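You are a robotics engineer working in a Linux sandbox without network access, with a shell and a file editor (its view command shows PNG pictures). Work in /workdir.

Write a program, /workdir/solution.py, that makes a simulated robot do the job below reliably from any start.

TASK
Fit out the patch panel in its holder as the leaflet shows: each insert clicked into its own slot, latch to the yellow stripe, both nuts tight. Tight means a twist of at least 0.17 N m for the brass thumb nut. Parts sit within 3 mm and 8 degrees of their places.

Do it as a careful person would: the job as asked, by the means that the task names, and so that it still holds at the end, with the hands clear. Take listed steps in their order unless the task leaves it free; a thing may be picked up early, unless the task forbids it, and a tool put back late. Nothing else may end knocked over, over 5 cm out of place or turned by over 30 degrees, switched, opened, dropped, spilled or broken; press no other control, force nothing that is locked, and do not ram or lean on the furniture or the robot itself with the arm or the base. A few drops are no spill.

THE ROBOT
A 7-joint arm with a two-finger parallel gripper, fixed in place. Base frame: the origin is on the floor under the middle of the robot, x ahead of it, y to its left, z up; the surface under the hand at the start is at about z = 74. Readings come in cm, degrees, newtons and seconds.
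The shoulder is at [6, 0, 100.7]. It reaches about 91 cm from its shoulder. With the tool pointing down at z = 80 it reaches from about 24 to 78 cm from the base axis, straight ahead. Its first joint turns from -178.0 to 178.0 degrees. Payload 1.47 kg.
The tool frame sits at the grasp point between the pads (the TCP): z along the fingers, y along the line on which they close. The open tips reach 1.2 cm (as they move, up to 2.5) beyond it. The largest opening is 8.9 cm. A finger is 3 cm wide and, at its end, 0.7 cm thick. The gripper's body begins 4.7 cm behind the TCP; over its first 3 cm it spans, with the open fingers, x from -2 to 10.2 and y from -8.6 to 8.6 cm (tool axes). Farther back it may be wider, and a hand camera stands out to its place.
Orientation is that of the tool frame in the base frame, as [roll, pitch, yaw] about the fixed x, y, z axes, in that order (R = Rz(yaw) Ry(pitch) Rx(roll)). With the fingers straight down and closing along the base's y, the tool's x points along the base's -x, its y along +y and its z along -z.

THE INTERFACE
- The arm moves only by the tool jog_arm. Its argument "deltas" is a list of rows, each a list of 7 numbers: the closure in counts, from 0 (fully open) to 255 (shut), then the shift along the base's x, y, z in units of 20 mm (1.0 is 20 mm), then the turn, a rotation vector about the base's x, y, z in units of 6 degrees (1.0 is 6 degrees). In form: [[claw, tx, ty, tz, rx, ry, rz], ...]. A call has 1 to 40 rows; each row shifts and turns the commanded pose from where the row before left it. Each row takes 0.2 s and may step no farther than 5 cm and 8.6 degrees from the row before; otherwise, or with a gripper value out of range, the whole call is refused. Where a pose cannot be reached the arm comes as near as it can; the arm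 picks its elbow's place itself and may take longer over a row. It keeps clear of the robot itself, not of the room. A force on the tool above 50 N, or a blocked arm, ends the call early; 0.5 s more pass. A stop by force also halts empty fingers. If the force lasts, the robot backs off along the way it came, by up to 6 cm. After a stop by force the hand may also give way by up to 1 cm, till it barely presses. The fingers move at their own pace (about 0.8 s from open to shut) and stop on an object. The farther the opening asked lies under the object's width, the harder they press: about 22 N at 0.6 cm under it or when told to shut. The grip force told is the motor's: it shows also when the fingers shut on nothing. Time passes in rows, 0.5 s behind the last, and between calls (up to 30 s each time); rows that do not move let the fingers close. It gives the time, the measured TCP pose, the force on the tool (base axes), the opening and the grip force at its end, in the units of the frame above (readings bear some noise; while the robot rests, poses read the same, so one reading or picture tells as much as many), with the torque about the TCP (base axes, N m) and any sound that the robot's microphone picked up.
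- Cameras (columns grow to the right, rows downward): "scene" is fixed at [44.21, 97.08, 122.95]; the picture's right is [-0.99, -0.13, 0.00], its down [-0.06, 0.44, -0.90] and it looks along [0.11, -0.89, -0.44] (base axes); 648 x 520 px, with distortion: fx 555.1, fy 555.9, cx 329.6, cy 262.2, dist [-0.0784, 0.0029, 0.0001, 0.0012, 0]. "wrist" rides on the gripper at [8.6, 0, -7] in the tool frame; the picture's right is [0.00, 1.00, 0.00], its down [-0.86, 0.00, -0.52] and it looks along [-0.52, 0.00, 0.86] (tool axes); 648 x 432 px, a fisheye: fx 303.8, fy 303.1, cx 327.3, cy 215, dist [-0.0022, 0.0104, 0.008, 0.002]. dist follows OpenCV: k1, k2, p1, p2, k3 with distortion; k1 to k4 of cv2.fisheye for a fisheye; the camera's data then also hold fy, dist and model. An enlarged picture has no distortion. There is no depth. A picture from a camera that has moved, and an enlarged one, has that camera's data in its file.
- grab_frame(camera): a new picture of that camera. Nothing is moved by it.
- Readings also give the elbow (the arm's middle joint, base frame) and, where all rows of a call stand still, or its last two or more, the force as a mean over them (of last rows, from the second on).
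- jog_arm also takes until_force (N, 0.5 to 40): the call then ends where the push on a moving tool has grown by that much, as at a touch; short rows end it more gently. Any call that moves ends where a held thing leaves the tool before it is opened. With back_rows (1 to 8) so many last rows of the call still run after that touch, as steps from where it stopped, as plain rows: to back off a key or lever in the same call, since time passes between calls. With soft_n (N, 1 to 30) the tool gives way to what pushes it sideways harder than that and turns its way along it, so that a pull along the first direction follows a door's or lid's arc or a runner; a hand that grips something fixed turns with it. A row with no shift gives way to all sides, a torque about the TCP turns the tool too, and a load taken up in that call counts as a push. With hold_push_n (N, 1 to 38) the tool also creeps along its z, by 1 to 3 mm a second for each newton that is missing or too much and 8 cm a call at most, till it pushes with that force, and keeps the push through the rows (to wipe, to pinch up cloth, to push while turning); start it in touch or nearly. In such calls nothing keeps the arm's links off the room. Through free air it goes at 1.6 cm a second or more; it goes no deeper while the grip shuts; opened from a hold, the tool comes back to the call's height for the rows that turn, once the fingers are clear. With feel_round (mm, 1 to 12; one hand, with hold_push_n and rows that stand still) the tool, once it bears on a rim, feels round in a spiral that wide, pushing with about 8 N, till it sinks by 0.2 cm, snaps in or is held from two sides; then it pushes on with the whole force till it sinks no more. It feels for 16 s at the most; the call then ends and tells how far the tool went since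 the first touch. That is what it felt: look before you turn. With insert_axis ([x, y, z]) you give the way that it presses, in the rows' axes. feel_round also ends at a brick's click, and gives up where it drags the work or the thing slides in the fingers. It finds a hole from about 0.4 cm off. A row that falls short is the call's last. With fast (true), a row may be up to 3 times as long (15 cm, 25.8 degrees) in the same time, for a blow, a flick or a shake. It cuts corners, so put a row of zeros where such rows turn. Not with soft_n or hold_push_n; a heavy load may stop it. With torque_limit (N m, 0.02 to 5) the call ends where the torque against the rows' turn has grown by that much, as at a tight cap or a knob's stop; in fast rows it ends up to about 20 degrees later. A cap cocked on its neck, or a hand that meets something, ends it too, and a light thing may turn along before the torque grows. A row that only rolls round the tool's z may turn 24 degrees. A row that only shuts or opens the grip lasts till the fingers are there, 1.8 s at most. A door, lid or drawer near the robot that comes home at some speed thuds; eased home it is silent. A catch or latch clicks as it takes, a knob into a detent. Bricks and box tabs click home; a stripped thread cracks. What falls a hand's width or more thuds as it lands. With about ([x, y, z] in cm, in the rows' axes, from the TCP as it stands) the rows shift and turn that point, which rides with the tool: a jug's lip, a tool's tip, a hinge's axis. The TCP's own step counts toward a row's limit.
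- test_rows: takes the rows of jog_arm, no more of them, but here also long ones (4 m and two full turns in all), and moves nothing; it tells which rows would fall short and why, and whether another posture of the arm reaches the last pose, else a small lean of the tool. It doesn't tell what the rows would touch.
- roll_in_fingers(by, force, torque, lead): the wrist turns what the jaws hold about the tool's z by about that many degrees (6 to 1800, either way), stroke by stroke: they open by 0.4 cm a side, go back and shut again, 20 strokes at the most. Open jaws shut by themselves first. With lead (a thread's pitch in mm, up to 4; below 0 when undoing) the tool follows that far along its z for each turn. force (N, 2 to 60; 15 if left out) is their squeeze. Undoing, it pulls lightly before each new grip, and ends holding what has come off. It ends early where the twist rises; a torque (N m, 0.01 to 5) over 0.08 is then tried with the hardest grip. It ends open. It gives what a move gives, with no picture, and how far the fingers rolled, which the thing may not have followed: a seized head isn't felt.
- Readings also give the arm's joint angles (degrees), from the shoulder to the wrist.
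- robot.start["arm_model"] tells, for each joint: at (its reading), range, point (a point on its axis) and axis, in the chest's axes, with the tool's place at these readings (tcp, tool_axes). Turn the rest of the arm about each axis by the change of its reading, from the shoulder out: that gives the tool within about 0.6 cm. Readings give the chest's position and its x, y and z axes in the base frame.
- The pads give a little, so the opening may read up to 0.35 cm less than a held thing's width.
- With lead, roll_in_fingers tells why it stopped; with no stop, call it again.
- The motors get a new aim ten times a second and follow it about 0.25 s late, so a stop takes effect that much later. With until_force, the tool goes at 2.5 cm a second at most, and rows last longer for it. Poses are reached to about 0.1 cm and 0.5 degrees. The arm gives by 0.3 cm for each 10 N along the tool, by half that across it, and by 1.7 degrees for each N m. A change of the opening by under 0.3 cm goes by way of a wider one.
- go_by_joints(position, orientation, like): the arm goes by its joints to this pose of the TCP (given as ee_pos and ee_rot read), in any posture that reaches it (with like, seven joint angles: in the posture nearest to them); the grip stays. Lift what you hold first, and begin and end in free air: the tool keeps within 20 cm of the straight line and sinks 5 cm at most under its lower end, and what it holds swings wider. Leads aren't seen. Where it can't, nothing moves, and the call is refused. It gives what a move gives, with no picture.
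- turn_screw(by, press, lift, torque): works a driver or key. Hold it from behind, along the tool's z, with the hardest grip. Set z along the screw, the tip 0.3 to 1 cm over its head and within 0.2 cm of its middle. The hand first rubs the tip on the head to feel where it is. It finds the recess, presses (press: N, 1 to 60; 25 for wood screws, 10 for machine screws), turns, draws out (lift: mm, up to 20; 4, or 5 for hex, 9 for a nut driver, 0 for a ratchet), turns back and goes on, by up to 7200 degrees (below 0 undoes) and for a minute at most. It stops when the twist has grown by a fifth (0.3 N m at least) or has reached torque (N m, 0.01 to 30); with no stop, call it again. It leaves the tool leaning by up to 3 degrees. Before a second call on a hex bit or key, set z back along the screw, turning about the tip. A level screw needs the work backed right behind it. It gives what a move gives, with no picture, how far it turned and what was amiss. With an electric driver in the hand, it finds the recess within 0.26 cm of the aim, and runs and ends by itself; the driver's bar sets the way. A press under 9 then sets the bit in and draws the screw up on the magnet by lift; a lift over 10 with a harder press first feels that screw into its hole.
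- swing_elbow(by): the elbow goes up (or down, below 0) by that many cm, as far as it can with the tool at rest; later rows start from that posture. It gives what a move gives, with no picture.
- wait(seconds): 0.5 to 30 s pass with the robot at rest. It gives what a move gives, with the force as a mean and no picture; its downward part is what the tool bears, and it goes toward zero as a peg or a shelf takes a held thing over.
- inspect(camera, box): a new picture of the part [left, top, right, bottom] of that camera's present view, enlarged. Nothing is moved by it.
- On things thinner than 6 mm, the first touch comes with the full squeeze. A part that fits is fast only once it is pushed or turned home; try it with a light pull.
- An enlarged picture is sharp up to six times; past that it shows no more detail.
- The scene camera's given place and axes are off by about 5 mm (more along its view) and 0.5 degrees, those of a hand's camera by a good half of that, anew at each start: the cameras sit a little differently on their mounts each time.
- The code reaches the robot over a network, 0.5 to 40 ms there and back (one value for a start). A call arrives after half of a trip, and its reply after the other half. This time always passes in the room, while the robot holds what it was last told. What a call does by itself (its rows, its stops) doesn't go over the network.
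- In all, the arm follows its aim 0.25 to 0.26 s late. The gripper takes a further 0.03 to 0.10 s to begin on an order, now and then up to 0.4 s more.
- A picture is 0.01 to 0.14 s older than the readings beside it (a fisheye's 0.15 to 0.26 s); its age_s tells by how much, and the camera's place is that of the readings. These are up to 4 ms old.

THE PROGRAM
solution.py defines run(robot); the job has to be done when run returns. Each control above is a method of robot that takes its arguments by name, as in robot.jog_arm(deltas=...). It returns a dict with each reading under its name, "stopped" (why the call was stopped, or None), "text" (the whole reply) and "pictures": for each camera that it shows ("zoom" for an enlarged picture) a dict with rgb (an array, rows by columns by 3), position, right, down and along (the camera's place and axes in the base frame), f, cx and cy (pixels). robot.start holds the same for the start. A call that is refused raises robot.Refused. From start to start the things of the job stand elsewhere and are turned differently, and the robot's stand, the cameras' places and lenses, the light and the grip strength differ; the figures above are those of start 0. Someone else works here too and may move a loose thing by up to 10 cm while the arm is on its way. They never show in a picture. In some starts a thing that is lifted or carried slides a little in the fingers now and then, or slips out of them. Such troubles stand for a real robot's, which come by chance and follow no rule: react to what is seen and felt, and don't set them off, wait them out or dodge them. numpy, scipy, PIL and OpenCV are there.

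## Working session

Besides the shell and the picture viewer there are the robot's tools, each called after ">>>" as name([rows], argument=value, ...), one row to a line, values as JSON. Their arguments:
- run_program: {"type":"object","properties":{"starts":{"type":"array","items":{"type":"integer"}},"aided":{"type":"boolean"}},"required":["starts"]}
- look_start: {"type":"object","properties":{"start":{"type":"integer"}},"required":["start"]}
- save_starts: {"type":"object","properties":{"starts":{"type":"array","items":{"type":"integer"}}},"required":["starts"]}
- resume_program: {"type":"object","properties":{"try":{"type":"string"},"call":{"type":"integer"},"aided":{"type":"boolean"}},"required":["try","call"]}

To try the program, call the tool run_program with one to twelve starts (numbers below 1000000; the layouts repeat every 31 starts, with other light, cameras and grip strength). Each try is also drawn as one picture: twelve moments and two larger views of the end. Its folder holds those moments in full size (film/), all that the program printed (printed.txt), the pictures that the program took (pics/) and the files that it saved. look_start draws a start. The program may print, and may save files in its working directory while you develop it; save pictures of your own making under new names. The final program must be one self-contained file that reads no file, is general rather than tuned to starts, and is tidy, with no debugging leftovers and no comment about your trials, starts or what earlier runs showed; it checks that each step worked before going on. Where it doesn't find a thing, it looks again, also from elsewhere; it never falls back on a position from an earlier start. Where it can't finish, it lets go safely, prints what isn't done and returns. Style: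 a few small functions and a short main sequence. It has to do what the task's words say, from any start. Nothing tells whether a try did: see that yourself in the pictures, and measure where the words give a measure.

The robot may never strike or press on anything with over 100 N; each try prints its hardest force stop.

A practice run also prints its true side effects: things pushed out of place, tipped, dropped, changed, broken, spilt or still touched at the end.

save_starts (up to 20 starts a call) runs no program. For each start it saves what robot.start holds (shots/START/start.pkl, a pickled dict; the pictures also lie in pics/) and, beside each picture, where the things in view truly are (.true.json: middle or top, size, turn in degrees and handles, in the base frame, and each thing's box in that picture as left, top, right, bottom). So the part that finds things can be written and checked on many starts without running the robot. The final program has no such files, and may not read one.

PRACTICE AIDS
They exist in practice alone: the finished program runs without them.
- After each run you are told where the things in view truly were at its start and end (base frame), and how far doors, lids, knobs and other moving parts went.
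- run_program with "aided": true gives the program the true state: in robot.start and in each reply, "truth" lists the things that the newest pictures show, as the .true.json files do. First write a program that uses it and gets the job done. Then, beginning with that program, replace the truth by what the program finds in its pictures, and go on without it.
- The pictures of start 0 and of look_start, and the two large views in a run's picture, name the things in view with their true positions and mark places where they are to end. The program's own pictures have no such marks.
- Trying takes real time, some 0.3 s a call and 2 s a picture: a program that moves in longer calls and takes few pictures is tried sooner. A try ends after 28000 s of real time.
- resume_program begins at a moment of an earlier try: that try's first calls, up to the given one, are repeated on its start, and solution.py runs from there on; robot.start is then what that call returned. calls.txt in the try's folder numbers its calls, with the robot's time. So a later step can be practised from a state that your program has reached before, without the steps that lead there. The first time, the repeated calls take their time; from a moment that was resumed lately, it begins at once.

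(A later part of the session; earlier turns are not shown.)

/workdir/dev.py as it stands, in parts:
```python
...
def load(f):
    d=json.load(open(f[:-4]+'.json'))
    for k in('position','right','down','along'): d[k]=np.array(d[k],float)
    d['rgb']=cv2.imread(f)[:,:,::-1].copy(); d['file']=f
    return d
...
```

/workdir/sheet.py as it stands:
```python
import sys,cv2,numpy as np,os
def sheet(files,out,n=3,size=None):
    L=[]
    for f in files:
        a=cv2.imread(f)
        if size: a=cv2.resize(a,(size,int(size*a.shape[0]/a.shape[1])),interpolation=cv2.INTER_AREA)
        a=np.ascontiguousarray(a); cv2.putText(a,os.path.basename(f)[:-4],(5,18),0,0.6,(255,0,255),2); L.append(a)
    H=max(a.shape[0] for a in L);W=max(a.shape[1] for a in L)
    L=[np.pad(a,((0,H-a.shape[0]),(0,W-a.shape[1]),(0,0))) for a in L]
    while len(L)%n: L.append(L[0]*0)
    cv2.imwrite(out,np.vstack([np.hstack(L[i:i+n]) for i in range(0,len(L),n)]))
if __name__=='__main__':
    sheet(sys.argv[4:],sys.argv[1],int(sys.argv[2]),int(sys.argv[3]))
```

```bash
cd /workdir; cut -c1-160 $(ls -d runs/* | tail -1)/printed.txt | head -58
```

```text
open 193.2 [72.54, 22.29, 83.5] 15.7 w 3.5 0.0 T 0.02 [([72.5, 22.3, 81.5], -180.0)]   
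back 195.2 [72.5, 22.29, 83.53] 135.9 w 3.5 0.0 T 0.02 [([72.5, 22.3, 81.5], -180.0)]   
close 196.3 [72.51, 22.29, 83.54] 136.0 w 2.33 24.1 T 0.05 [([72.5, 22.3, 81.5], -180.0)]   
inch 197.0 [72.51, 22.29, 83.54] 132.9 w 2.33 23.8 T 0.15 [([72.5, 22.3, 81.5], 178.0)]   
inch 197.9 [72.56, 22.28, 83.54] 130.2 w 2.33 23.8 T 0.24 [([72.6, 22.3, 81.5], 176.0)]   
inch 198.6 [72.57, 22.28, 83.53] 127.2 w 2.33 23.9 T 0.22 [([72.6, 22.3, 81.5], 174.0)]   
inch 199.3 [72.61, 22.31, 83.51] 124.1 w 2.33 24.1 T 0.21 [([72.6, 22.3, 81.5], 172.0)]   
inch 200.0 [72.58, 22.3, 83.49] 121.2 w 2.35 24.5 T 0.23 [([72.6, 22.3, 81.5], 170.0)]   
inch 200.7 [72.58, 22.27, 83.48] 118.0 w 2.35 23.8 T 0.18 [([72.5, 22.3, 81.5], 170.0)]   
inch 202.2 [72.57, 22.25, 83.54] 115.0 w 2.35 23.5 T 0.04 [([72.5, 22.3, 81.6], 169.0)]   
inch 202.9 [72.58, 22.27, 83.55] 112.4 w 2.4 23.6 T 0.11 [([72.6, 22.3, 81.6], 169.0)]   
inch 203.6 [72.58, 22.22, 83.53] 109.0 w 2.4 23.8 T 0.12 [([72.5, 22.3, 81.6], 169.0)]   
inch 204.3 [72.55, 22.31, 83.56] 106.0 w 2.4 23.7 T 0.08 [([72.5, 22.3, 81.6], 169.0)]   
inch 205.1 [72.55, 22.31, 83.57] 102.9 w 2.37 24.1 T 0.06 [([72.5, 22.3, 81.6], 169.0)]   
inch 205.8 [72.55, 22.32, 83.58] 100.0 w 2.37 23.8 T 0.06 [([72.5, 22.3, 81.6], 169.0)]   
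inch 206.5 [72.55, 22.3, 83.58] 97.1 w 2.31 23.8 T 0.04 [([72.5, 22.3, 81.6], 169.0)]   
inch 207.2 [72.53, 22.36, 83.59] 94.0 w 2.31 24.1 T 0.15 [([72.5, 22.3, 81.6], 169.0)]   
inch 207.9 [72.54, 22.4, 83.58] 91.4 w 2.31 23.8 T 0.18 [([72.5, 22.3, 81.6], 169.0)]   
inch 208.6 [72.55, 22.37, 83.56] 88.0 w 2.36 24.2 T 0.23 [([72.5, 22.3, 81.6], 168.0)]   
inch 209.3 [72.56, 22.35, 83.57] 85.1 w 2.36 23.4 T 0.18 [([72.5, 22.3, 81.6], 168.0)]   
inch 210.0 [72.54, 22.38, 83.6] 82.1 w 2.4 23.7 T 0.18 [([72.5, 22.3, 81.7], 168.0)]   
inch 210.8 [72.53, 22.41, 83.54] 79.1 w 2.4 24.0 T 0.13 [([72.5, 22.4, 81.6], 168.0)]   
inch 211.5 [72.55, 22.34, 83.54] 76.2 w 2.4 24.0 T 0.09 [([72.5, 22.3, 81.6], 168.0)]   
inch 212.2 [72.55, 22.34, 83.55] 73.1 w 2.36 24.2 T 0.08 [([72.5, 22.3, 81.6], 168.0)]   
inch 212.9 [72.56, 22.36, 83.59] 69.7 w 2.36 23.9 T 0.06 [([72.5, 22.3, 81.7], 168.0)]   
inch 213.6 [72.57, 22.36, 83.51] 66.9 w 2.36 24.3 T 0.02 [([72.5, 22.4, 81.6], 168.0)]   
inch 214.3 [72.46, 22.35, 83.51] 64.0 w 2.31 23.5 T 0.1 [([72.5, 22.4, 81.6], 168.0)]   
inch 215.0 [72.52, 22.27, 83.58] 61.2 w 2.31 24.2 T 0.11 [([72.5, 22.3, 81.6], 167.0)]   
inch 215.7 [72.52, 22.28, 83.58] 58.3 w 2.37 23.9 T 0.23 [([72.5, 22.3, 81.6], 167.0)]   
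inch 216.4 [72.56, 22.31, 83.6] 55.2 w 2.37 24.0 T 0.15 [([72.6, 22.3, 81.7], 167.0)]   
inch 217.2 [72.59, 22.36, 83.56] 52.4 w 2.37 23.9 T 0.21 [([72.5, 22.3, 81.6], 167.0)]   
inch 217.9 [72.58, 22.36, 83.47] 49.2 w 2.41 24.1 T 0.15 [([72.5, 22.3, 81.5], 167.0)]   
inch 218.7 [72.55, 22.28, 83.55] 45.9 w 2.41 23.5 T 0.12 [([72.5, 22.3, 81.6], 167.0)]   
inch 219.4 [72.55, 22.25, 83.55] 43.1 w 2.41 23.7 T 0.1 [([72.5, 22.3, 81.6], 167.0)]   
inch 220.1 [72.53, 22.26, 83.55] 40.0 w 2.35 24.2 T 0.04 [([72.5, 22.3, 81.6], 167.0)]   
inch 220.8 [72.56, 22.3, 83.57] 37.0 w 2.35 23.7 T 0.03 [([72.5, 22.3, 81.6], 167.0)]   
inch 221.6 [72.56, 22.28, 83.59] 33.8 w 2.32 24.0 T 0.06 [([72.5, 22.3, 81.6], 167.0)]   
inch 222.3 [72.56, 22.28, 83.6] 31.0 w 2.32 23.4 T 0.16 [([72.5, 22.3, 81.6], 166.0)]   
inch 223.0 [72.56, 22.31, 83.59] 28.1 w 2.32 23.8 T 0.2 [([72.5, 22.3, 81.6], 166.0)]   
inch 223.7 [72.57, 22.31, 83.6] 25.4 w 2.37 23.9 T 0.17 [([72.5, 22.3, 81.6], 166.0)]   
inch 224.4 [72.59, 22.3, 83.63] 22.1 w 2.37 23.8 T 0.19 [([72.5, 22.3, 81.7], 166.0)]   
inch 225.2 [72.56, 22.29, 83.64] 19.2 w 2.38 24.1 T 0.21 [([72.5, 22.3, 81.7], 166.0)]   
inch 225.9 [72.56, 22.3, 83.55] 15.9 w 2.38 24.1 T 0.11 [([72.5, 22.3, 81.6], 166.0)]   
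roll 235.3 [72.61, 22.21, 83.6] -104.0 w 3.51 0.0 T 0.01 [([72.5, 22.4, 81.5], 165.0)]   120.0
roll 253.3 [72.45, 22.51, 83.55] -103.9 w 3.7 0.1 T 0.04 [([72.4, 22.3, 81.5], 164.0)]   120.0
roll 270.1 [72.33, 22.32, 83.42] -103.7 w 3.54 0.0 T -0.01 [([72.4, 22.3, 81.5], 164.0)]   120.0
close 271.2 [72.38, 22.3, 83.45] -103.8 w 2.41 24.0 T 0.02 [([72.4, 22.3, 81.5], 164.0)]   
undo 271.9 [72.36, 22.34, 83.45] -101.4 w 2.34 23.6 T -0.06 [([72.4, 22.3, 81.5], 164.0)]   
undo 272.6 [72.38, 22.36, 83.44] -98.0 w 2.34 24.3 T -0.06 [([72.4, 22.3, 81.5], 164.0)]   
undo 273.3 [72.38, 22.32, 83.45] -95.0 w 2.32 23.9 T -0.03 [([72.4, 22.3, 81.5], 164.0)]   
undo 274.0 [72.36, 22.37, 83.45] -92.4 w 2.32 24.1 T -0.14 [([72.4, 22.3, 81.5], 164.0)]   
undo 274.7 [72.39, 22.43, 83.45] -89.2 w 2.32 23.8 T -0.19 [([72.4, 22.3, 81.5], 164.0)]   
undo 275.4 [72.37, 22.38, 83.45] -86.4 w 2.36 23.9 T -0.2 [([72.4, 22.3, 81.5], 165.0)]   
undo 276.2 [72.38, 22.33, 83.46] -83.5 w 2.36 24.1 T -0.19 [([72.4, 22.3, 81.5], 165.0)]   
undo 276.9 [72.38, 22.37, 83.45] -80.1 w 2.36 23.6 T -0.16 [([72.4, 22.3, 81.5], 165.0)]   
undo 277.6 [72.4, 22.34, 83.44] -77.1 w 2.4 24.3 T -0.13 [([72.4, 22.3, 81.5], 165.0)]   
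undo 278.3 [72.39, 22.41, 83.45] -74.2 w 2.4 24.3 T -0.1 [([72.4, 22.3, 81.5], 165.0)]   
undo 279.1 [72.34, 22.45, 83.46] -71.3 w 2.4 24.0 T -0.05 [([72.4, 22.3, 81.5], 166.0)]   
```

```bash
cd /workdir
mkdir -p src; cat > src/a_geom.py <<'E'
"""Fits out the keystone patch panel as its leaflet shows.

The hand camera finds the panel and is calibrated on the panel's print. Parts are found by
fitting edge models to enlarged pictures. Each part is looked at again before it is gripped
and once more in the fingers, right over its place. Lengths are in cm, angles in degrees.
"""
from dataclasses import dataclass
from itertools import combinations, product

import cv2
import numpy as np
from scipy import ndimage
from scipy.optimize import least_squares
from scipy.spatial.transform import Rotation

# The panel's frame lies in the middle of its top: x from slot 1 to slot 8, y to the stripe.
SLOT_X = 2.5 * np.arange(8) - 8.75
STUD_X = (-11.3, 11.3)
STUD_HEIGHT = 5.8
PANEL_HEIGHT = 2.2
STRIPE_END, STRIPE_NEAR, STRIPE_FAR = 10.0, 1.5, 1.9
# Each printed digit: its centroid from its slot's middle, and its area.
DIGITS = np.array([[0.04, -1.655, 0.16], [0.0, -1.695, 0.22], [0.0, -1.69, 0.22],
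                   [0.03, -1.685, 0.21], [0.01, -1.675, 0.24], [-0.015, -1.665, 0.25],
                   [-0.02, -1.595, 0.16], [0.0, -1.65, 0.26]])
TABLE_ABOUT = 74.0

# The robot.
SHOULDER = np.array([6.0, 0.0, 100.7])
ARM_LENGTH, WRIST_OFFSET, TOOL_LENGTH = 63.9, 7.6, 24.7
TIP = 2.53
SHUT = 255


class Trouble(Exception):
    """A step did not work."""


# ---------------------------------------------------------------- poses

def pose(at=(0, 0, 0), yaw=0.0, pitch=0.0, roll=0.0):
    T = np.eye(4)
    T[:3, :3] = Rotation.from_euler("xyz", [roll, pitch, yaw], degrees=True).as_matrix()
    T[:3, 3] = at
    return T


def nudge(values):
    """The pose of a shift and a rotation vector."""
    T = pose(values[:3])
    T[:3, :3] = Rotation.from_rotvec(values[3:6], degrees=True).as_matrix()
    return T


def inverse(T):
    return np.linalg.inv(T)


def place(T, points):
    return np.asarray(points, float) @ T[:3, :3].T + T[:3, 3]


def raised(T, by):
    return pose((0, 0, by)) @ T


def turn_of(T):
    return Rotation.from_matrix(T[:3, :3]).as_rotvec(degrees=True)


def heading(vector):
    return np.degrees(np.arctan2(vector[1], vector[0]))


def wrapped(angle):
    return (angle + 180) % 360 - 180


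def unit(vectors):
    return vectors / (np.linalg.norm(vectors, axis=-1, keepdims=True) + 1e-9)


def apart(A, B):
    """How far two poses lie from each other, seen from above."""
    return np.linalg.norm(A[:2, 3] - B[:2, 3])


def sample(image, pixels):
    """The image's values at these pixels, interpolated."""
    grid = np.float32(pixels).reshape(-1, pixels.shape[-2], 2)
    values = cv2.remap(image, grid, None, cv2.INTER_LINEAR, borderMode=cv2.BORDER_REPLICATE)
    return values.reshape(pixels.shape[:-1] + image.shape[2:])


E
cat > src/b_view.py <<'E'
# ---------------------------------------------------------------- pictures

class View:
    """A picture with its camera; `mount` corrects the camera's stated place."""

    def __init__(self, picture, mount=np.eye(4)):
        self.data = picture
        self.rgb = np.float32(picture["rgb"])
        self.stated = pose(picture["position"])
        axes = np.transpose([picture["right"], picture["down"], picture["along"]])
        self.stated[:3, :3] = Rotation.from_matrix(axes).as_matrix()
        self.camera = self.stated @ mount

    @property
    def eye(self):
        return self.camera[:3, 3]

    def project(self, points, camera=None):
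        data = self.data
        local = place(inverse(self.camera if camera is None else camera), points)
        flat = local[..., :2] / np.maximum(local[..., 2:], 1e-3)
        if data.get("model") == "fisheye":
            radius = np.linalg.norm(flat, axis=-1, keepdims=True) + 1e-9
            angle = np.arctan(radius)
            flat *= angle * np.polyval([*data["dist"][::-1], 1], angle ** 2) / radius
        return flat * [data["f"], data.get("fy", data["f"])] + [data["cx"], data["cy"]]

    def ground(self, pixels, z):
        """Where the rays through these pixels of an enlarged picture meet the height z."""
        flat = (np.asarray(pixels, float) - [self.data["cx"], self.data["cy"]]) / self.data["f"]
        rays = np.insert(flat, 2, 1, axis=-1) @ self.camera[:3, :3].T
        return self.eye + rays * (z - self.eye[2]) / np.minimum(rays[..., 2:], -1e-3)

    def shows(self, pixels, margin=3):
        size = np.array(self.rgb.shape[1::-1])
        return np.all((pixels >= margin) & (pixels < size - margin), axis=-1)

    def scale(self, point):
        """Pixels to the cm at that point."""
        return self.data["f"] / place(inverse(self.camera), point)[2]

    def flatten(self, frame, xs, ys):
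        """The picture as it lies on a grid in that frame's plane, and where it is shown."""
        points = np.stack([*np.meshgrid(xs, ys), np.zeros((len(ys), len(xs)))], axis=-1)
        pixels = self.project(place(frame, points))
        return sample(self.rgb, pixels), self.shows(pixels)


def yellowness(rgb):
    return (np.minimum(rgb[..., 0], 1.3 * rgb[..., 1]) - rgb[..., 2]
            - 2 * np.maximum(rgb[..., 0] - 1.45 * rgb[..., 1], 0))


E
cat > src/d_panel.py <<'E'
# ---------------------------------------------------------------- the panel

def spot_panel(view, around):
    """The pose that best fits a dark plate with a yellow stripe, and how well it fits."""
    step = 0.2
    grid = np.arange(-50, 50, step)
    flat, shown = view.flatten(pose(around), grid, grid)
    flat = flat / np.median(flat[shown], axis=0) * shown[..., None] + ~shown[..., None]
    images = [np.float32(np.clip(yellowness(flat), 0, 0.4)),
              np.float32(np.clip(flat[..., 2], 0.3, 1.0))]
    x, y = np.meshgrid(*[np.arange(-75, 76) * step] * 2)
    best = (-1.0, None)
    for yaw in np.arange(-180, 180, 2.0):
        u, v, _ = np.moveaxis(place(pose(yaw=-yaw), np.stack([x, y, 0 * x], axis=-1)), -1, 0)
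        near = (abs(u) < 14) & (abs(v) < 4.5)
        stripe = (abs(u) < STRIPE_END) & (abs(v - 1.7) < 0.3)
        plate = (abs(u) < 12.7) & (abs(v) < 2.2)
        score = 1.0
        for image, mark in zip(images, (stripe, ~plate)):
            mark = np.float32((mark - mark[near].mean()) * near)
            score = score * np.maximum(cv2.filter2D(image, -1, mark / mark[mark > 0].sum()), 0)
        row, column = np.unravel_index(score.argmax(), score.shape)
        if score.max() > best[0]:
            best = (score.max(), pose(np.add(around, (grid[column], grid[row], 0)), yaw))
    return best[1], best[0]


def blob_middle(values, xs, ys):
    """Centroid and area of the bright blob nearest to a patch's middle, if it stands free."""
    low, high = np.percentile(values, 25), np.percentile(values, 99.5)
    labels, count = ndimage.label(values > (low + high) / 2)
    if high < 1.5 * low + 10 or not count:
        return None
    x, y = np.meshgrid(xs, ys)
    distance = np.hypot(x - xs.mean(), y - ys.mean())
    blob = labels == labels.flat[np.where(labels, distance, 99).argmin()]
    if blob[[0, -1]].any() or blob[:, [0, -1]].any():
        return None
    return x[blob].mean(), y[blob].mean(), blob.sum() * (xs[1] - xs[0]) * (ys[1] - ys[0])


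def digit_marks(view, panel, reach):
    marks = []
    offsets = np.arange(-0.5 - reach, 0.5 + reach, 0.015)
    for slot, (dx, y, area) in zip(SLOT_X, DIGITS):
        flat, shown = view.flatten(panel, slot + dx + offsets, y + offsets)
        found = blob_middle(flat.min(axis=-1) * shown, slot + dx + offsets, y + offsets)
        if found and shown.mean() > 0.95 and 0.7 < found[2] / area < 1.5:
            marks += [((slot + dx, y), found[:2], axis) for axis in (0, 1)]
    return marks


def stripe_marks(view, panel, reach):
    marks = []
    middle, width = (STRIPE_NEAR + STRIPE_FAR) / 2, STRIPE_FAR - STRIPE_NEAR
    ys = middle + np.arange(-0.35 - reach, 0.35 + reach, 0.01)
    for x in np.arange(-9.0, 9.1, 1.5):
        flat, shown = view.flatten(panel, x + np.linspace(-0.3, 0.3, 9), ys)
        profile = yellowness(flat).mean(axis=1)
        yellow = ys[profile > (profile.min() + profile.max()) / 2]
        if shown.all() and np.ptp(profile) > 20 and abs(np.ptp(yellow) - width) < 0.07:
            marks.append(((x, middle), (x, yellow.mean()), 1))
    return marks


def panel_marks(view, panel, reach):
    """The print as seen: (point on the panel, pixel, the panel's axis that it tells)."""
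    marks = digit_marks(view, panel, reach) + stripe_marks(view, panel, reach)
    return [((*point, 0), view.project(place(panel, (*seen, 0))), axis)
            for point, seen, axis in marks]


def mark_errors(view, panel, marks):
    if not marks:
        return np.zeros(0)
    points, pixels, axes = map(np.array, zip(*marks))
    errors = place(inverse(panel), view.ground(pixels, panel[2, 3])) - points
    return errors[np.arange(len(axes)), axes]


def calibrate(views, panel):
    """The camera's mount error and the panel's pose that make all views agree."""
    def apply(x):
        for view in views:
            view.camera = view.stated @ nudge(x)
        return panel @ pose(x[6:9], x[9])

    def errors(x):
        moved = apply(x)
        found = [mark_errors(view, moved, m) / 0.015 for view, m in zip(views, marks)]
        return np.concatenate(found + [x[:6] / 0.5, x[8:9] / 0.5])

    x = np.zeros(10)
    for reach in (0.7, 0.3, 0.1):
        moved = apply(x)
        marks = [panel_marks(view, moved, reach) for view in views]
        x = least_squares(errors, x, loss="soft_l1").x
    good = sum(len(m) >= 12 for m in marks)
    if good < 4 or np.median(abs(errors(x))) > 1.5:
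        raise Trouble("the views of the panel do not agree")
    return nudge(x), apply(x)


def follow_panel(view, panel):
    """The panel's pose in this view; it has a little play in its holder."""
    def errors(x):
        return np.r_[mark_errors(view, panel @ pose((*x[:2], 0), x[2]), marks) / 0.015, x / 0.1]

    marks = panel_marks(view, panel, 0.15)
    x = least_squares(errors, np.zeros(3), loss="soft_l1").x
    return panel @ pose((*x[:2], 0), x[2])


E
cat > src/e_arm.py <<'E'
# ---------------------------------------------------------------- the arm

def hand_down(at, yaw):
    return pose(at, yaw, roll=180)


def lean_and_yaw(T):
    """Splits the tool's orientation into a lean (rotation vector) and a yaw."""
    axis = np.cross([0, 0, -1], T[:3, 2])
    lean = unit(axis) * np.degrees(np.arctan2(np.linalg.norm(axis), -T[2, 2]))
    return lean, heading((nudge([0, 0, 0, *-lean]) @ T)[:3, 0])


def wrist_of(T):
    """For this tool pose: the arm's stretch, and about where the last joint stands."""
    wrist = place(T, (0, 0, -TOOL_LENGTH))
    inward = place(inverse(T), SHOULDER) * (1, 1, 0)
    stretch = np.linalg.norm(wrist + T[:3, :3] @ unit(inward) * WRIST_OFFSET - SHOULDER)
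    return stretch, wrapped(180 - heading(inward))


def in_reach(T):
    stretch, twist = wrist_of(T)
    return 22 < stretch < ARM_LENGTH and abs(twist) < 160


def claw_for(opening):
    return float(np.clip(np.interp(opening, (0, 0.75, 5.4, 8.85), (255, 230, 100, 0)), 0, 255))


class Arm:
    """Moves the tool to absolute poses and keeps the latest readings."""

    def __init__(self, robot):
        self.robot = robot
        self.claw = 0
        self.heard = ""
        self.mount = np.eye(4)
        self.read(robot.start)
        self.aim = self.tool
        self.lens = View(robot.start["pictures"]["wrist"])
        self.to_camera = inverse(self.tool) @ self.lens.stated

    def read(self, reply):
        self.reply = reply
        roll, pitch, yaw = reply["ee_rot"]
        self.tool = pose(reply["ee_pos"], yaw, pitch, roll)
        self.width = reply["width"]
        self.force = np.array(reply.get("mean force", reply["ft_force"]))
        self.twist = reply["joint angles"][6]
        self.heard += str(reply.get("heard", ""))

    def follow(self, path, rest=0, **options):
        """Sends the tool through these poses; tells why it stopped short, if it did."""
        rows = []
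        for T in list(path) + [path[-1] if len(path) else self.aim] * rest:
            turn = turn_of(T @ inverse(self.aim))
            rows.append([self.claw, *(T[:3, 3] - self.aim[:3, 3]) / 2, *turn / 6])
            self.aim = T
        for first in range(0, len(rows), 40):
            self.read(self.robot.jog_arm(deltas=np.array(rows[first:first + 40]).tolist(),
                                         **options))
            if self.reply["stopped"]:
                self.aim = self.tool
                return self.reply["stopped"]
        return None

    def line(self, start, goal, twist, step):
        """Poses along a straight line that turn the last joint within its range."""
        (lean0, yaw0), (lean1, yaw1) = lean_and_yaw(start), lean_and_yaw(goal)
        swing = wrapped(heading(goal[:3, 3] - SHOULDER) - heading(start[:3, 3] - SHOULDER))
        about = twist - wrist_of(goal)[1] + swing
        turn = about + wrapped(yaw1 - yaw0 - about)
        shift = goal[:3, 3] - start[:3, 3]
        angle = np.linalg.norm(lean1 - lean0) + abs(turn)
        count = int(max(np.linalg.norm(shift) / step, angle / 8.3)) + 1
        return [pose(start[:3, 3] + s * shift) @ nudge([0, 0, 0, *(lean0 + s * (lean1 - lean0))])
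                @ hand_down((0, 0, 0), yaw0 + s * turn) for s in np.arange(1, count + 1) / count]

    def move(self, *goals, step=4.0, rest=0):
        """Goes through the goals in free air."""
        path, start, twist = [], self.aim, self.twist
        for goal in goals:
            path += self.line(start, goal, twist, step)
            start, twist = goal, wrist_of(goal)[1]
        stopped = self.follow(path, rest)
        if stopped or np.linalg.norm(self.tool[:3, 3] - start[:3, 3]) > 1.0:
            self.aim = self.tool
            raise Trouble(f"the arm did not arrive ({stopped or 'out of reach'})")

    def grip(self, opening):
        self.claw = claw_for(opening)
        self.follow([], rest=1)

    def raise_elbow(self, goal):
        """Goes to a pose in free air, ending with the elbow up."""
        like = [heading(goal[:3, 3] - SHOULDER), 0, 0, 105, 0, 75, wrist_of(goal)[1]]
        angles = Rotation.from_matrix(goal[:3, :3]).as_euler("xyz", degrees=True)
        self.read(self.robot.go_by_joints(position=goal[:3, 3].tolist(),
                                          orientation=angles.tolist(), like=like))
        self.aim = goal

    def overview(self):
        return View(self.robot.grab_frame(camera="wrist")["pictures"]["wrist"], self.mount)

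    def zoom(self, point, span):
        """An enlarged picture that spans so many cm around the point."""
        camera = self.tool @ self.to_camera @ self.mount
        half = self.lens.data["f"] * np.arctan(span / 2 / np.linalg.norm(point - camera[:3, 3]))
        size = np.array(self.lens.rgb.shape[1::-1])
        half = int(np.clip(half, 54, size.min() / 2))
        corner = np.clip(self.lens.project(point, camera) - half, 0, size - 2 * half).astype(int)
        reply = self.robot.inspect(camera="wrist", box=[*corner.tolist(),
                                                        *(corner + 2 * half).tolist()])
        return View(reply["pictures"]["zoom"], self.mount)


E
cat > tmp/t1.py <<'E'
import sys,time; sys.path.insert(0,'.')
exec(''.join(open(f'src/{n}.py').read() for n in('a_geom','b_view','d_panel','e_arm')))
import pickle,json
for s in list(range(34))+[62,93]:
    d=pickle.load(open(f'shots/{s}/start.pkl','rb'))
    T=[t for c in('scene','wrist') for t in json.load(open(f'shots/{s}/pics/000_{c}.true.json'))['things'] if t['name']=='patch panel']
    sc=d['pictures']['scene']; g=sc['position']+sc['along']*(76.2-sc['position'][2])/sc['along'][2]
    v=View(d['pictures']['wrist']); t=time.time()
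    P,q=spot_panel(v,g)
    print(s,np.round(g[:2]),np.round(P[:2,3],1),round(heading(P[:3,0])),round(q,3),T[0]['centre'][:2] if T else '',round(time.time()-t,1))
E
python3 tmp/t1.py
```

```text
0 [56.  2.] [62.3 21.9] -90 0.135  7.4
1 [ 81. -20.] [72.6 11.1] -90 0.139 [72.5, 11.0] 7.6
2 [70. 41.] [67.2 11. ] -90 0.096 [67.5, 11.0] 8.5
3 [ 96. -15.] [67.6 10.4] -90 0.085 [67.5, 11.0] 7.6
4 [105. -22.] [ 66.3 -29.4] -134 0.067 [66.1, -29.4] 7.4
5 [75. 54.] [67.5 16.5] -90 0.096 [67.5, 16.0] 7.4
6 [57. 59.] [19.3 68. ] 0 0.124 [19.0, 67.5] 7.4
7 [52.  2.] [62.4 30.6] -90 0.104 [62.5, 31.0] 6.9
8 [ 81. -44.] [66.4  1.1] -90 0.058 [67.5, 1.0] 8.0
9 [81. -3.] [62.5 15.8] -90 0.13  8.6
10 [ 62. -36.] [62.1 11.4] -90 0.133  8.3
11 [72. -3.] [67.  20.8] -90 0.137 [67.5, 21.0] 7.8
12 [68. 46.] [67.  20.7] -90 0.066 [67.5, 21.0] 7.0
13 [73. -2.] [62.2 16. ] -90 0.142 [62.5, 16.0] 7.3
14 [75. 64.] [62.3 25.7] -90 0.118  9.1
15 [85. 55.] [62.3 15.8] -90 0.114 [62.5, 16.0] 8.0
16 [84. 35.] [67.5 11.3] -90 0.13 [67.5, 11.0] 8.0
17 [78. 44.] [62.  25.8] -90 0.107 [62.5, 26.0] 7.0
18 [59. -2.] [67.2 20.7] -90 0.112 [67.5, 21.0] 6.9
19 [77. -4.] [62.5 20.8] -90 0.038  7.2
20 [65. -4.] [67.  16.1] -90 0.084 [67.5, 16.0] 8.2
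21 [82. -8.] [62.3 26.2] -90 0.092  10.6
22 [ 75. -29.] [62.4 11.3] -90 0.124 [62.5, 11.0] 8.4
23 [57. 67.] [61.7 21.2] -90 0.094  7.4
24 [53.  3.] [61.8 20.6] -90 0.108  9.3
25 [82. 48.] [72.6 15.3] -90 0.092  9.4
26 [72. 24.] [67.   0.7] -90 0.098  7.8
27 [82. 49.] [62.4 31.3] -90 0.14  7.6
28 [ 74. -14.] [67.5 10.6] -90 0.142 [67.5, 11.0] 7.9
29 [93. 38.] [67.3 10.9] -90 0.088  7.4
30 [64.  4.] [62.6 22.1] -90 0.101 [62.5, 21.0] 7.6
31 [67. -1.] [62.5 20.8] -90 0.134 [62.5, 21.0] 8.4
32 [ 66. -10.] [73.  10.8] -92 0.067  6.9
33 [97. 47.] [67.  10.2] -90 0.117  6.7
62 [58. 42.] [62.2 21.1] -90 0.101 [62.5, 21.0] 7.2
93 [65. -8.] [62.6 20.3] -92 0.13  7.5
```

```bash
cd /workdir && ls && cat src/a_geom.py src/b_view.py
```

```text
dev.py
lib0.py
pics
runs
sheet.py
shots
solution.py
src
start0
tmp
"""Fits out the keystone patch panel as its leaflet shows.

The hand camera finds the panel and is calibrated on the panel's print. Parts are found by
fitting edge models to enlarged pictures. Each part is looked at again before it is gripped
and once more in the fingers, right over its place. Lengths are in cm, angles in degrees.
"""
from dataclasses import dataclass
from itertools import combinations, product

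import cv2
import numpy as np
from scipy import ndimage
from scipy.optimize import least_squares
from scipy.spatial.transform import Rotation

# The panel's frame lies in the middle of its top: x from slot 1 to slot 8, y to the stripe.
SLOT_X = 2.5 * np.arange(8) - 8.75
STUD_X = (-11.3, 11.3)
STUD_HEIGHT = 5.8
PANEL_HEIGHT = 2.2
STRIPE_END, STRIPE_NEAR, STRIPE_FAR = 10.0, 1.5, 1.9
# Each printed digit: its centroid from its slot's middle, and its area.
DIGITS = np.array([[0.04, -1.655, 0.16], [0.0, -1.695, 0.22], [0.0, -1.69, 0.22],
                   [0.03, -1.685, 0.21], [0.01, -1.675, 0.24], [-0.015, -1.665, 0.25],
                   [-0.02, -1.595, 0.16], [0.0, -1.65, 0.26]])
TABLE_ABOUT = 74.0

# The robot.
SHOULDER = np.array([6.0, 0.0, 100.7])
ARM_LENGTH, WRIST_OFFSET, TOOL_LENGTH = 63.9, 7.6, 24.7
TIP = 2.53
SHUT = 255


class Trouble(Exception):
    """A step did not work."""


# ---------------------------------------------------------------- poses

def pose(at=(0, 0, 0), yaw=0.0, pitch=0.0, roll=0.0):
    T = np.eye(4)
    T[:3, :3] = Rotation.from_euler("xyz", [roll, pitch, yaw], degrees=True).as_matrix()
    T[:3, 3] = at
    return T


def nudge(values):
    """The pose of a shift and a rotation vector."""
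    T = pose(values[:3])
    T[:3, :3] = Rotation.from_rotvec(values[3:6], degrees=True).as_matrix()
    return T


def inverse(T):
    return np.linalg.inv(T)


def place(T, points):
    return np.asarray(points, float) @ T[:3, :3].T + T[:3, 3]


def raised(T, by):
    return pose((0, 0, by)) @ T


def turn_of(T):
    return Rotation.from_matrix(T[:3, :3]).as_rotvec(degrees=True)


def heading(vector):
    return np.degrees(np.arctan2(vector[1], vector[0]))


def wrapped(angle):
    return (angle + 180) % 360 - 180


def unit(vectors):
    return vectors / (np.linalg.norm(vectors, axis=-1, keepdims=True) + 1e-9)


def apart(A, B):
    """How far two poses lie from each other, seen from above."""
    return np.linalg.norm(A[:2, 3] - B[:2, 3])


def sample(image, pixels):
    """The image's values at these pixels, interpolated."""
    grid = np.float32(pixels).reshape(-1, pixels.shape[-2], 2)
    values = cv2.remap(image, grid, None, cv2.INTER_LINEAR, borderMode=cv2.BORDER_REPLICATE)
    return values.reshape(pixels.shape[:-1] + image.shape[2:])


# ---------------------------------------------------------------- pictures

class View:
    """A picture with its camera; `mount` corrects the camera's stated place."""

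    def __init__(self, picture, mount=np.eye(4)):
        self.data = picture
        self.rgb = np.float32(picture["rgb"])
        self.stated = pose(picture["position"])
        axes = np.transpose([picture["right"], picture["down"], picture["along"]])
        self.stated[:3, :3] = Rotation.from_matrix(axes).as_matrix()
        self.camera = self.stated @ mount

    @property
    def eye(self):
        return self.camera[:3, 3]

    def project(self, points, camera=None):
        data = self.data
        local = place(inverse(self.camera if camera is None else camera), points)
        flat = local[..., :2] / np.maximum(local[..., 2:], 1e-3)
        if data.get("model") == "fisheye":
            radius = np.linalg.norm(flat, axis=-1, keepdims=True) + 1e-9
            angle = np.arctan(radius)
            flat *= angle * np.polyval([*data["dist"][::-1], 1], angle ** 2) / radius
        return flat * [data["f"], data.get("fy", data["f"])] + [data["cx"], data["cy"]]

    def ground(self, pixels, z):
        """Where the rays through these pixels of an enlarged picture meet the height z."""
        flat = (np.asarray(pixels, float) - [self.data["cx"], self.data["cy"]]) / self.data["f"]
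        rays = np.insert(flat, 2, 1, axis=-1) @ self.camera[:3, :3].T
        return self.eye + rays * (z - self.eye[2]) / np.minimum(rays[..., 2:], -1e-3)

    def shows(self, pixels, margin=3):
        size = np.array(self.rgb.shape[1::-1])
        return np.all((pixels >= margin) & (pixels < size - margin), axis=-1)

    def scale(self, point):
        """Pixels to the cm at that point."""
        return self.data["f"] / place(inverse(self.camera), point)[2]

    def flatten(self, frame, xs, ys):
        """The picture as it lies on a grid in that frame's plane, and where it is shown."""
        points = np.stack([*np.meshgrid(xs, ys), np.zeros((len(ys), len(xs)))], axis=-1)
        pixels = self.project(place(frame, points))
        return sample(self.rgb, pixels), self.shows(pixels)


def yellowness(rgb):
    return (np.minimum(rgb[..., 0], 1.3 * rgb[..., 1]) - rgb[..., 2]
            - 2 * np.maximum(rgb[..., 0] - 1.45 * rgb[..., 1], 0))
```

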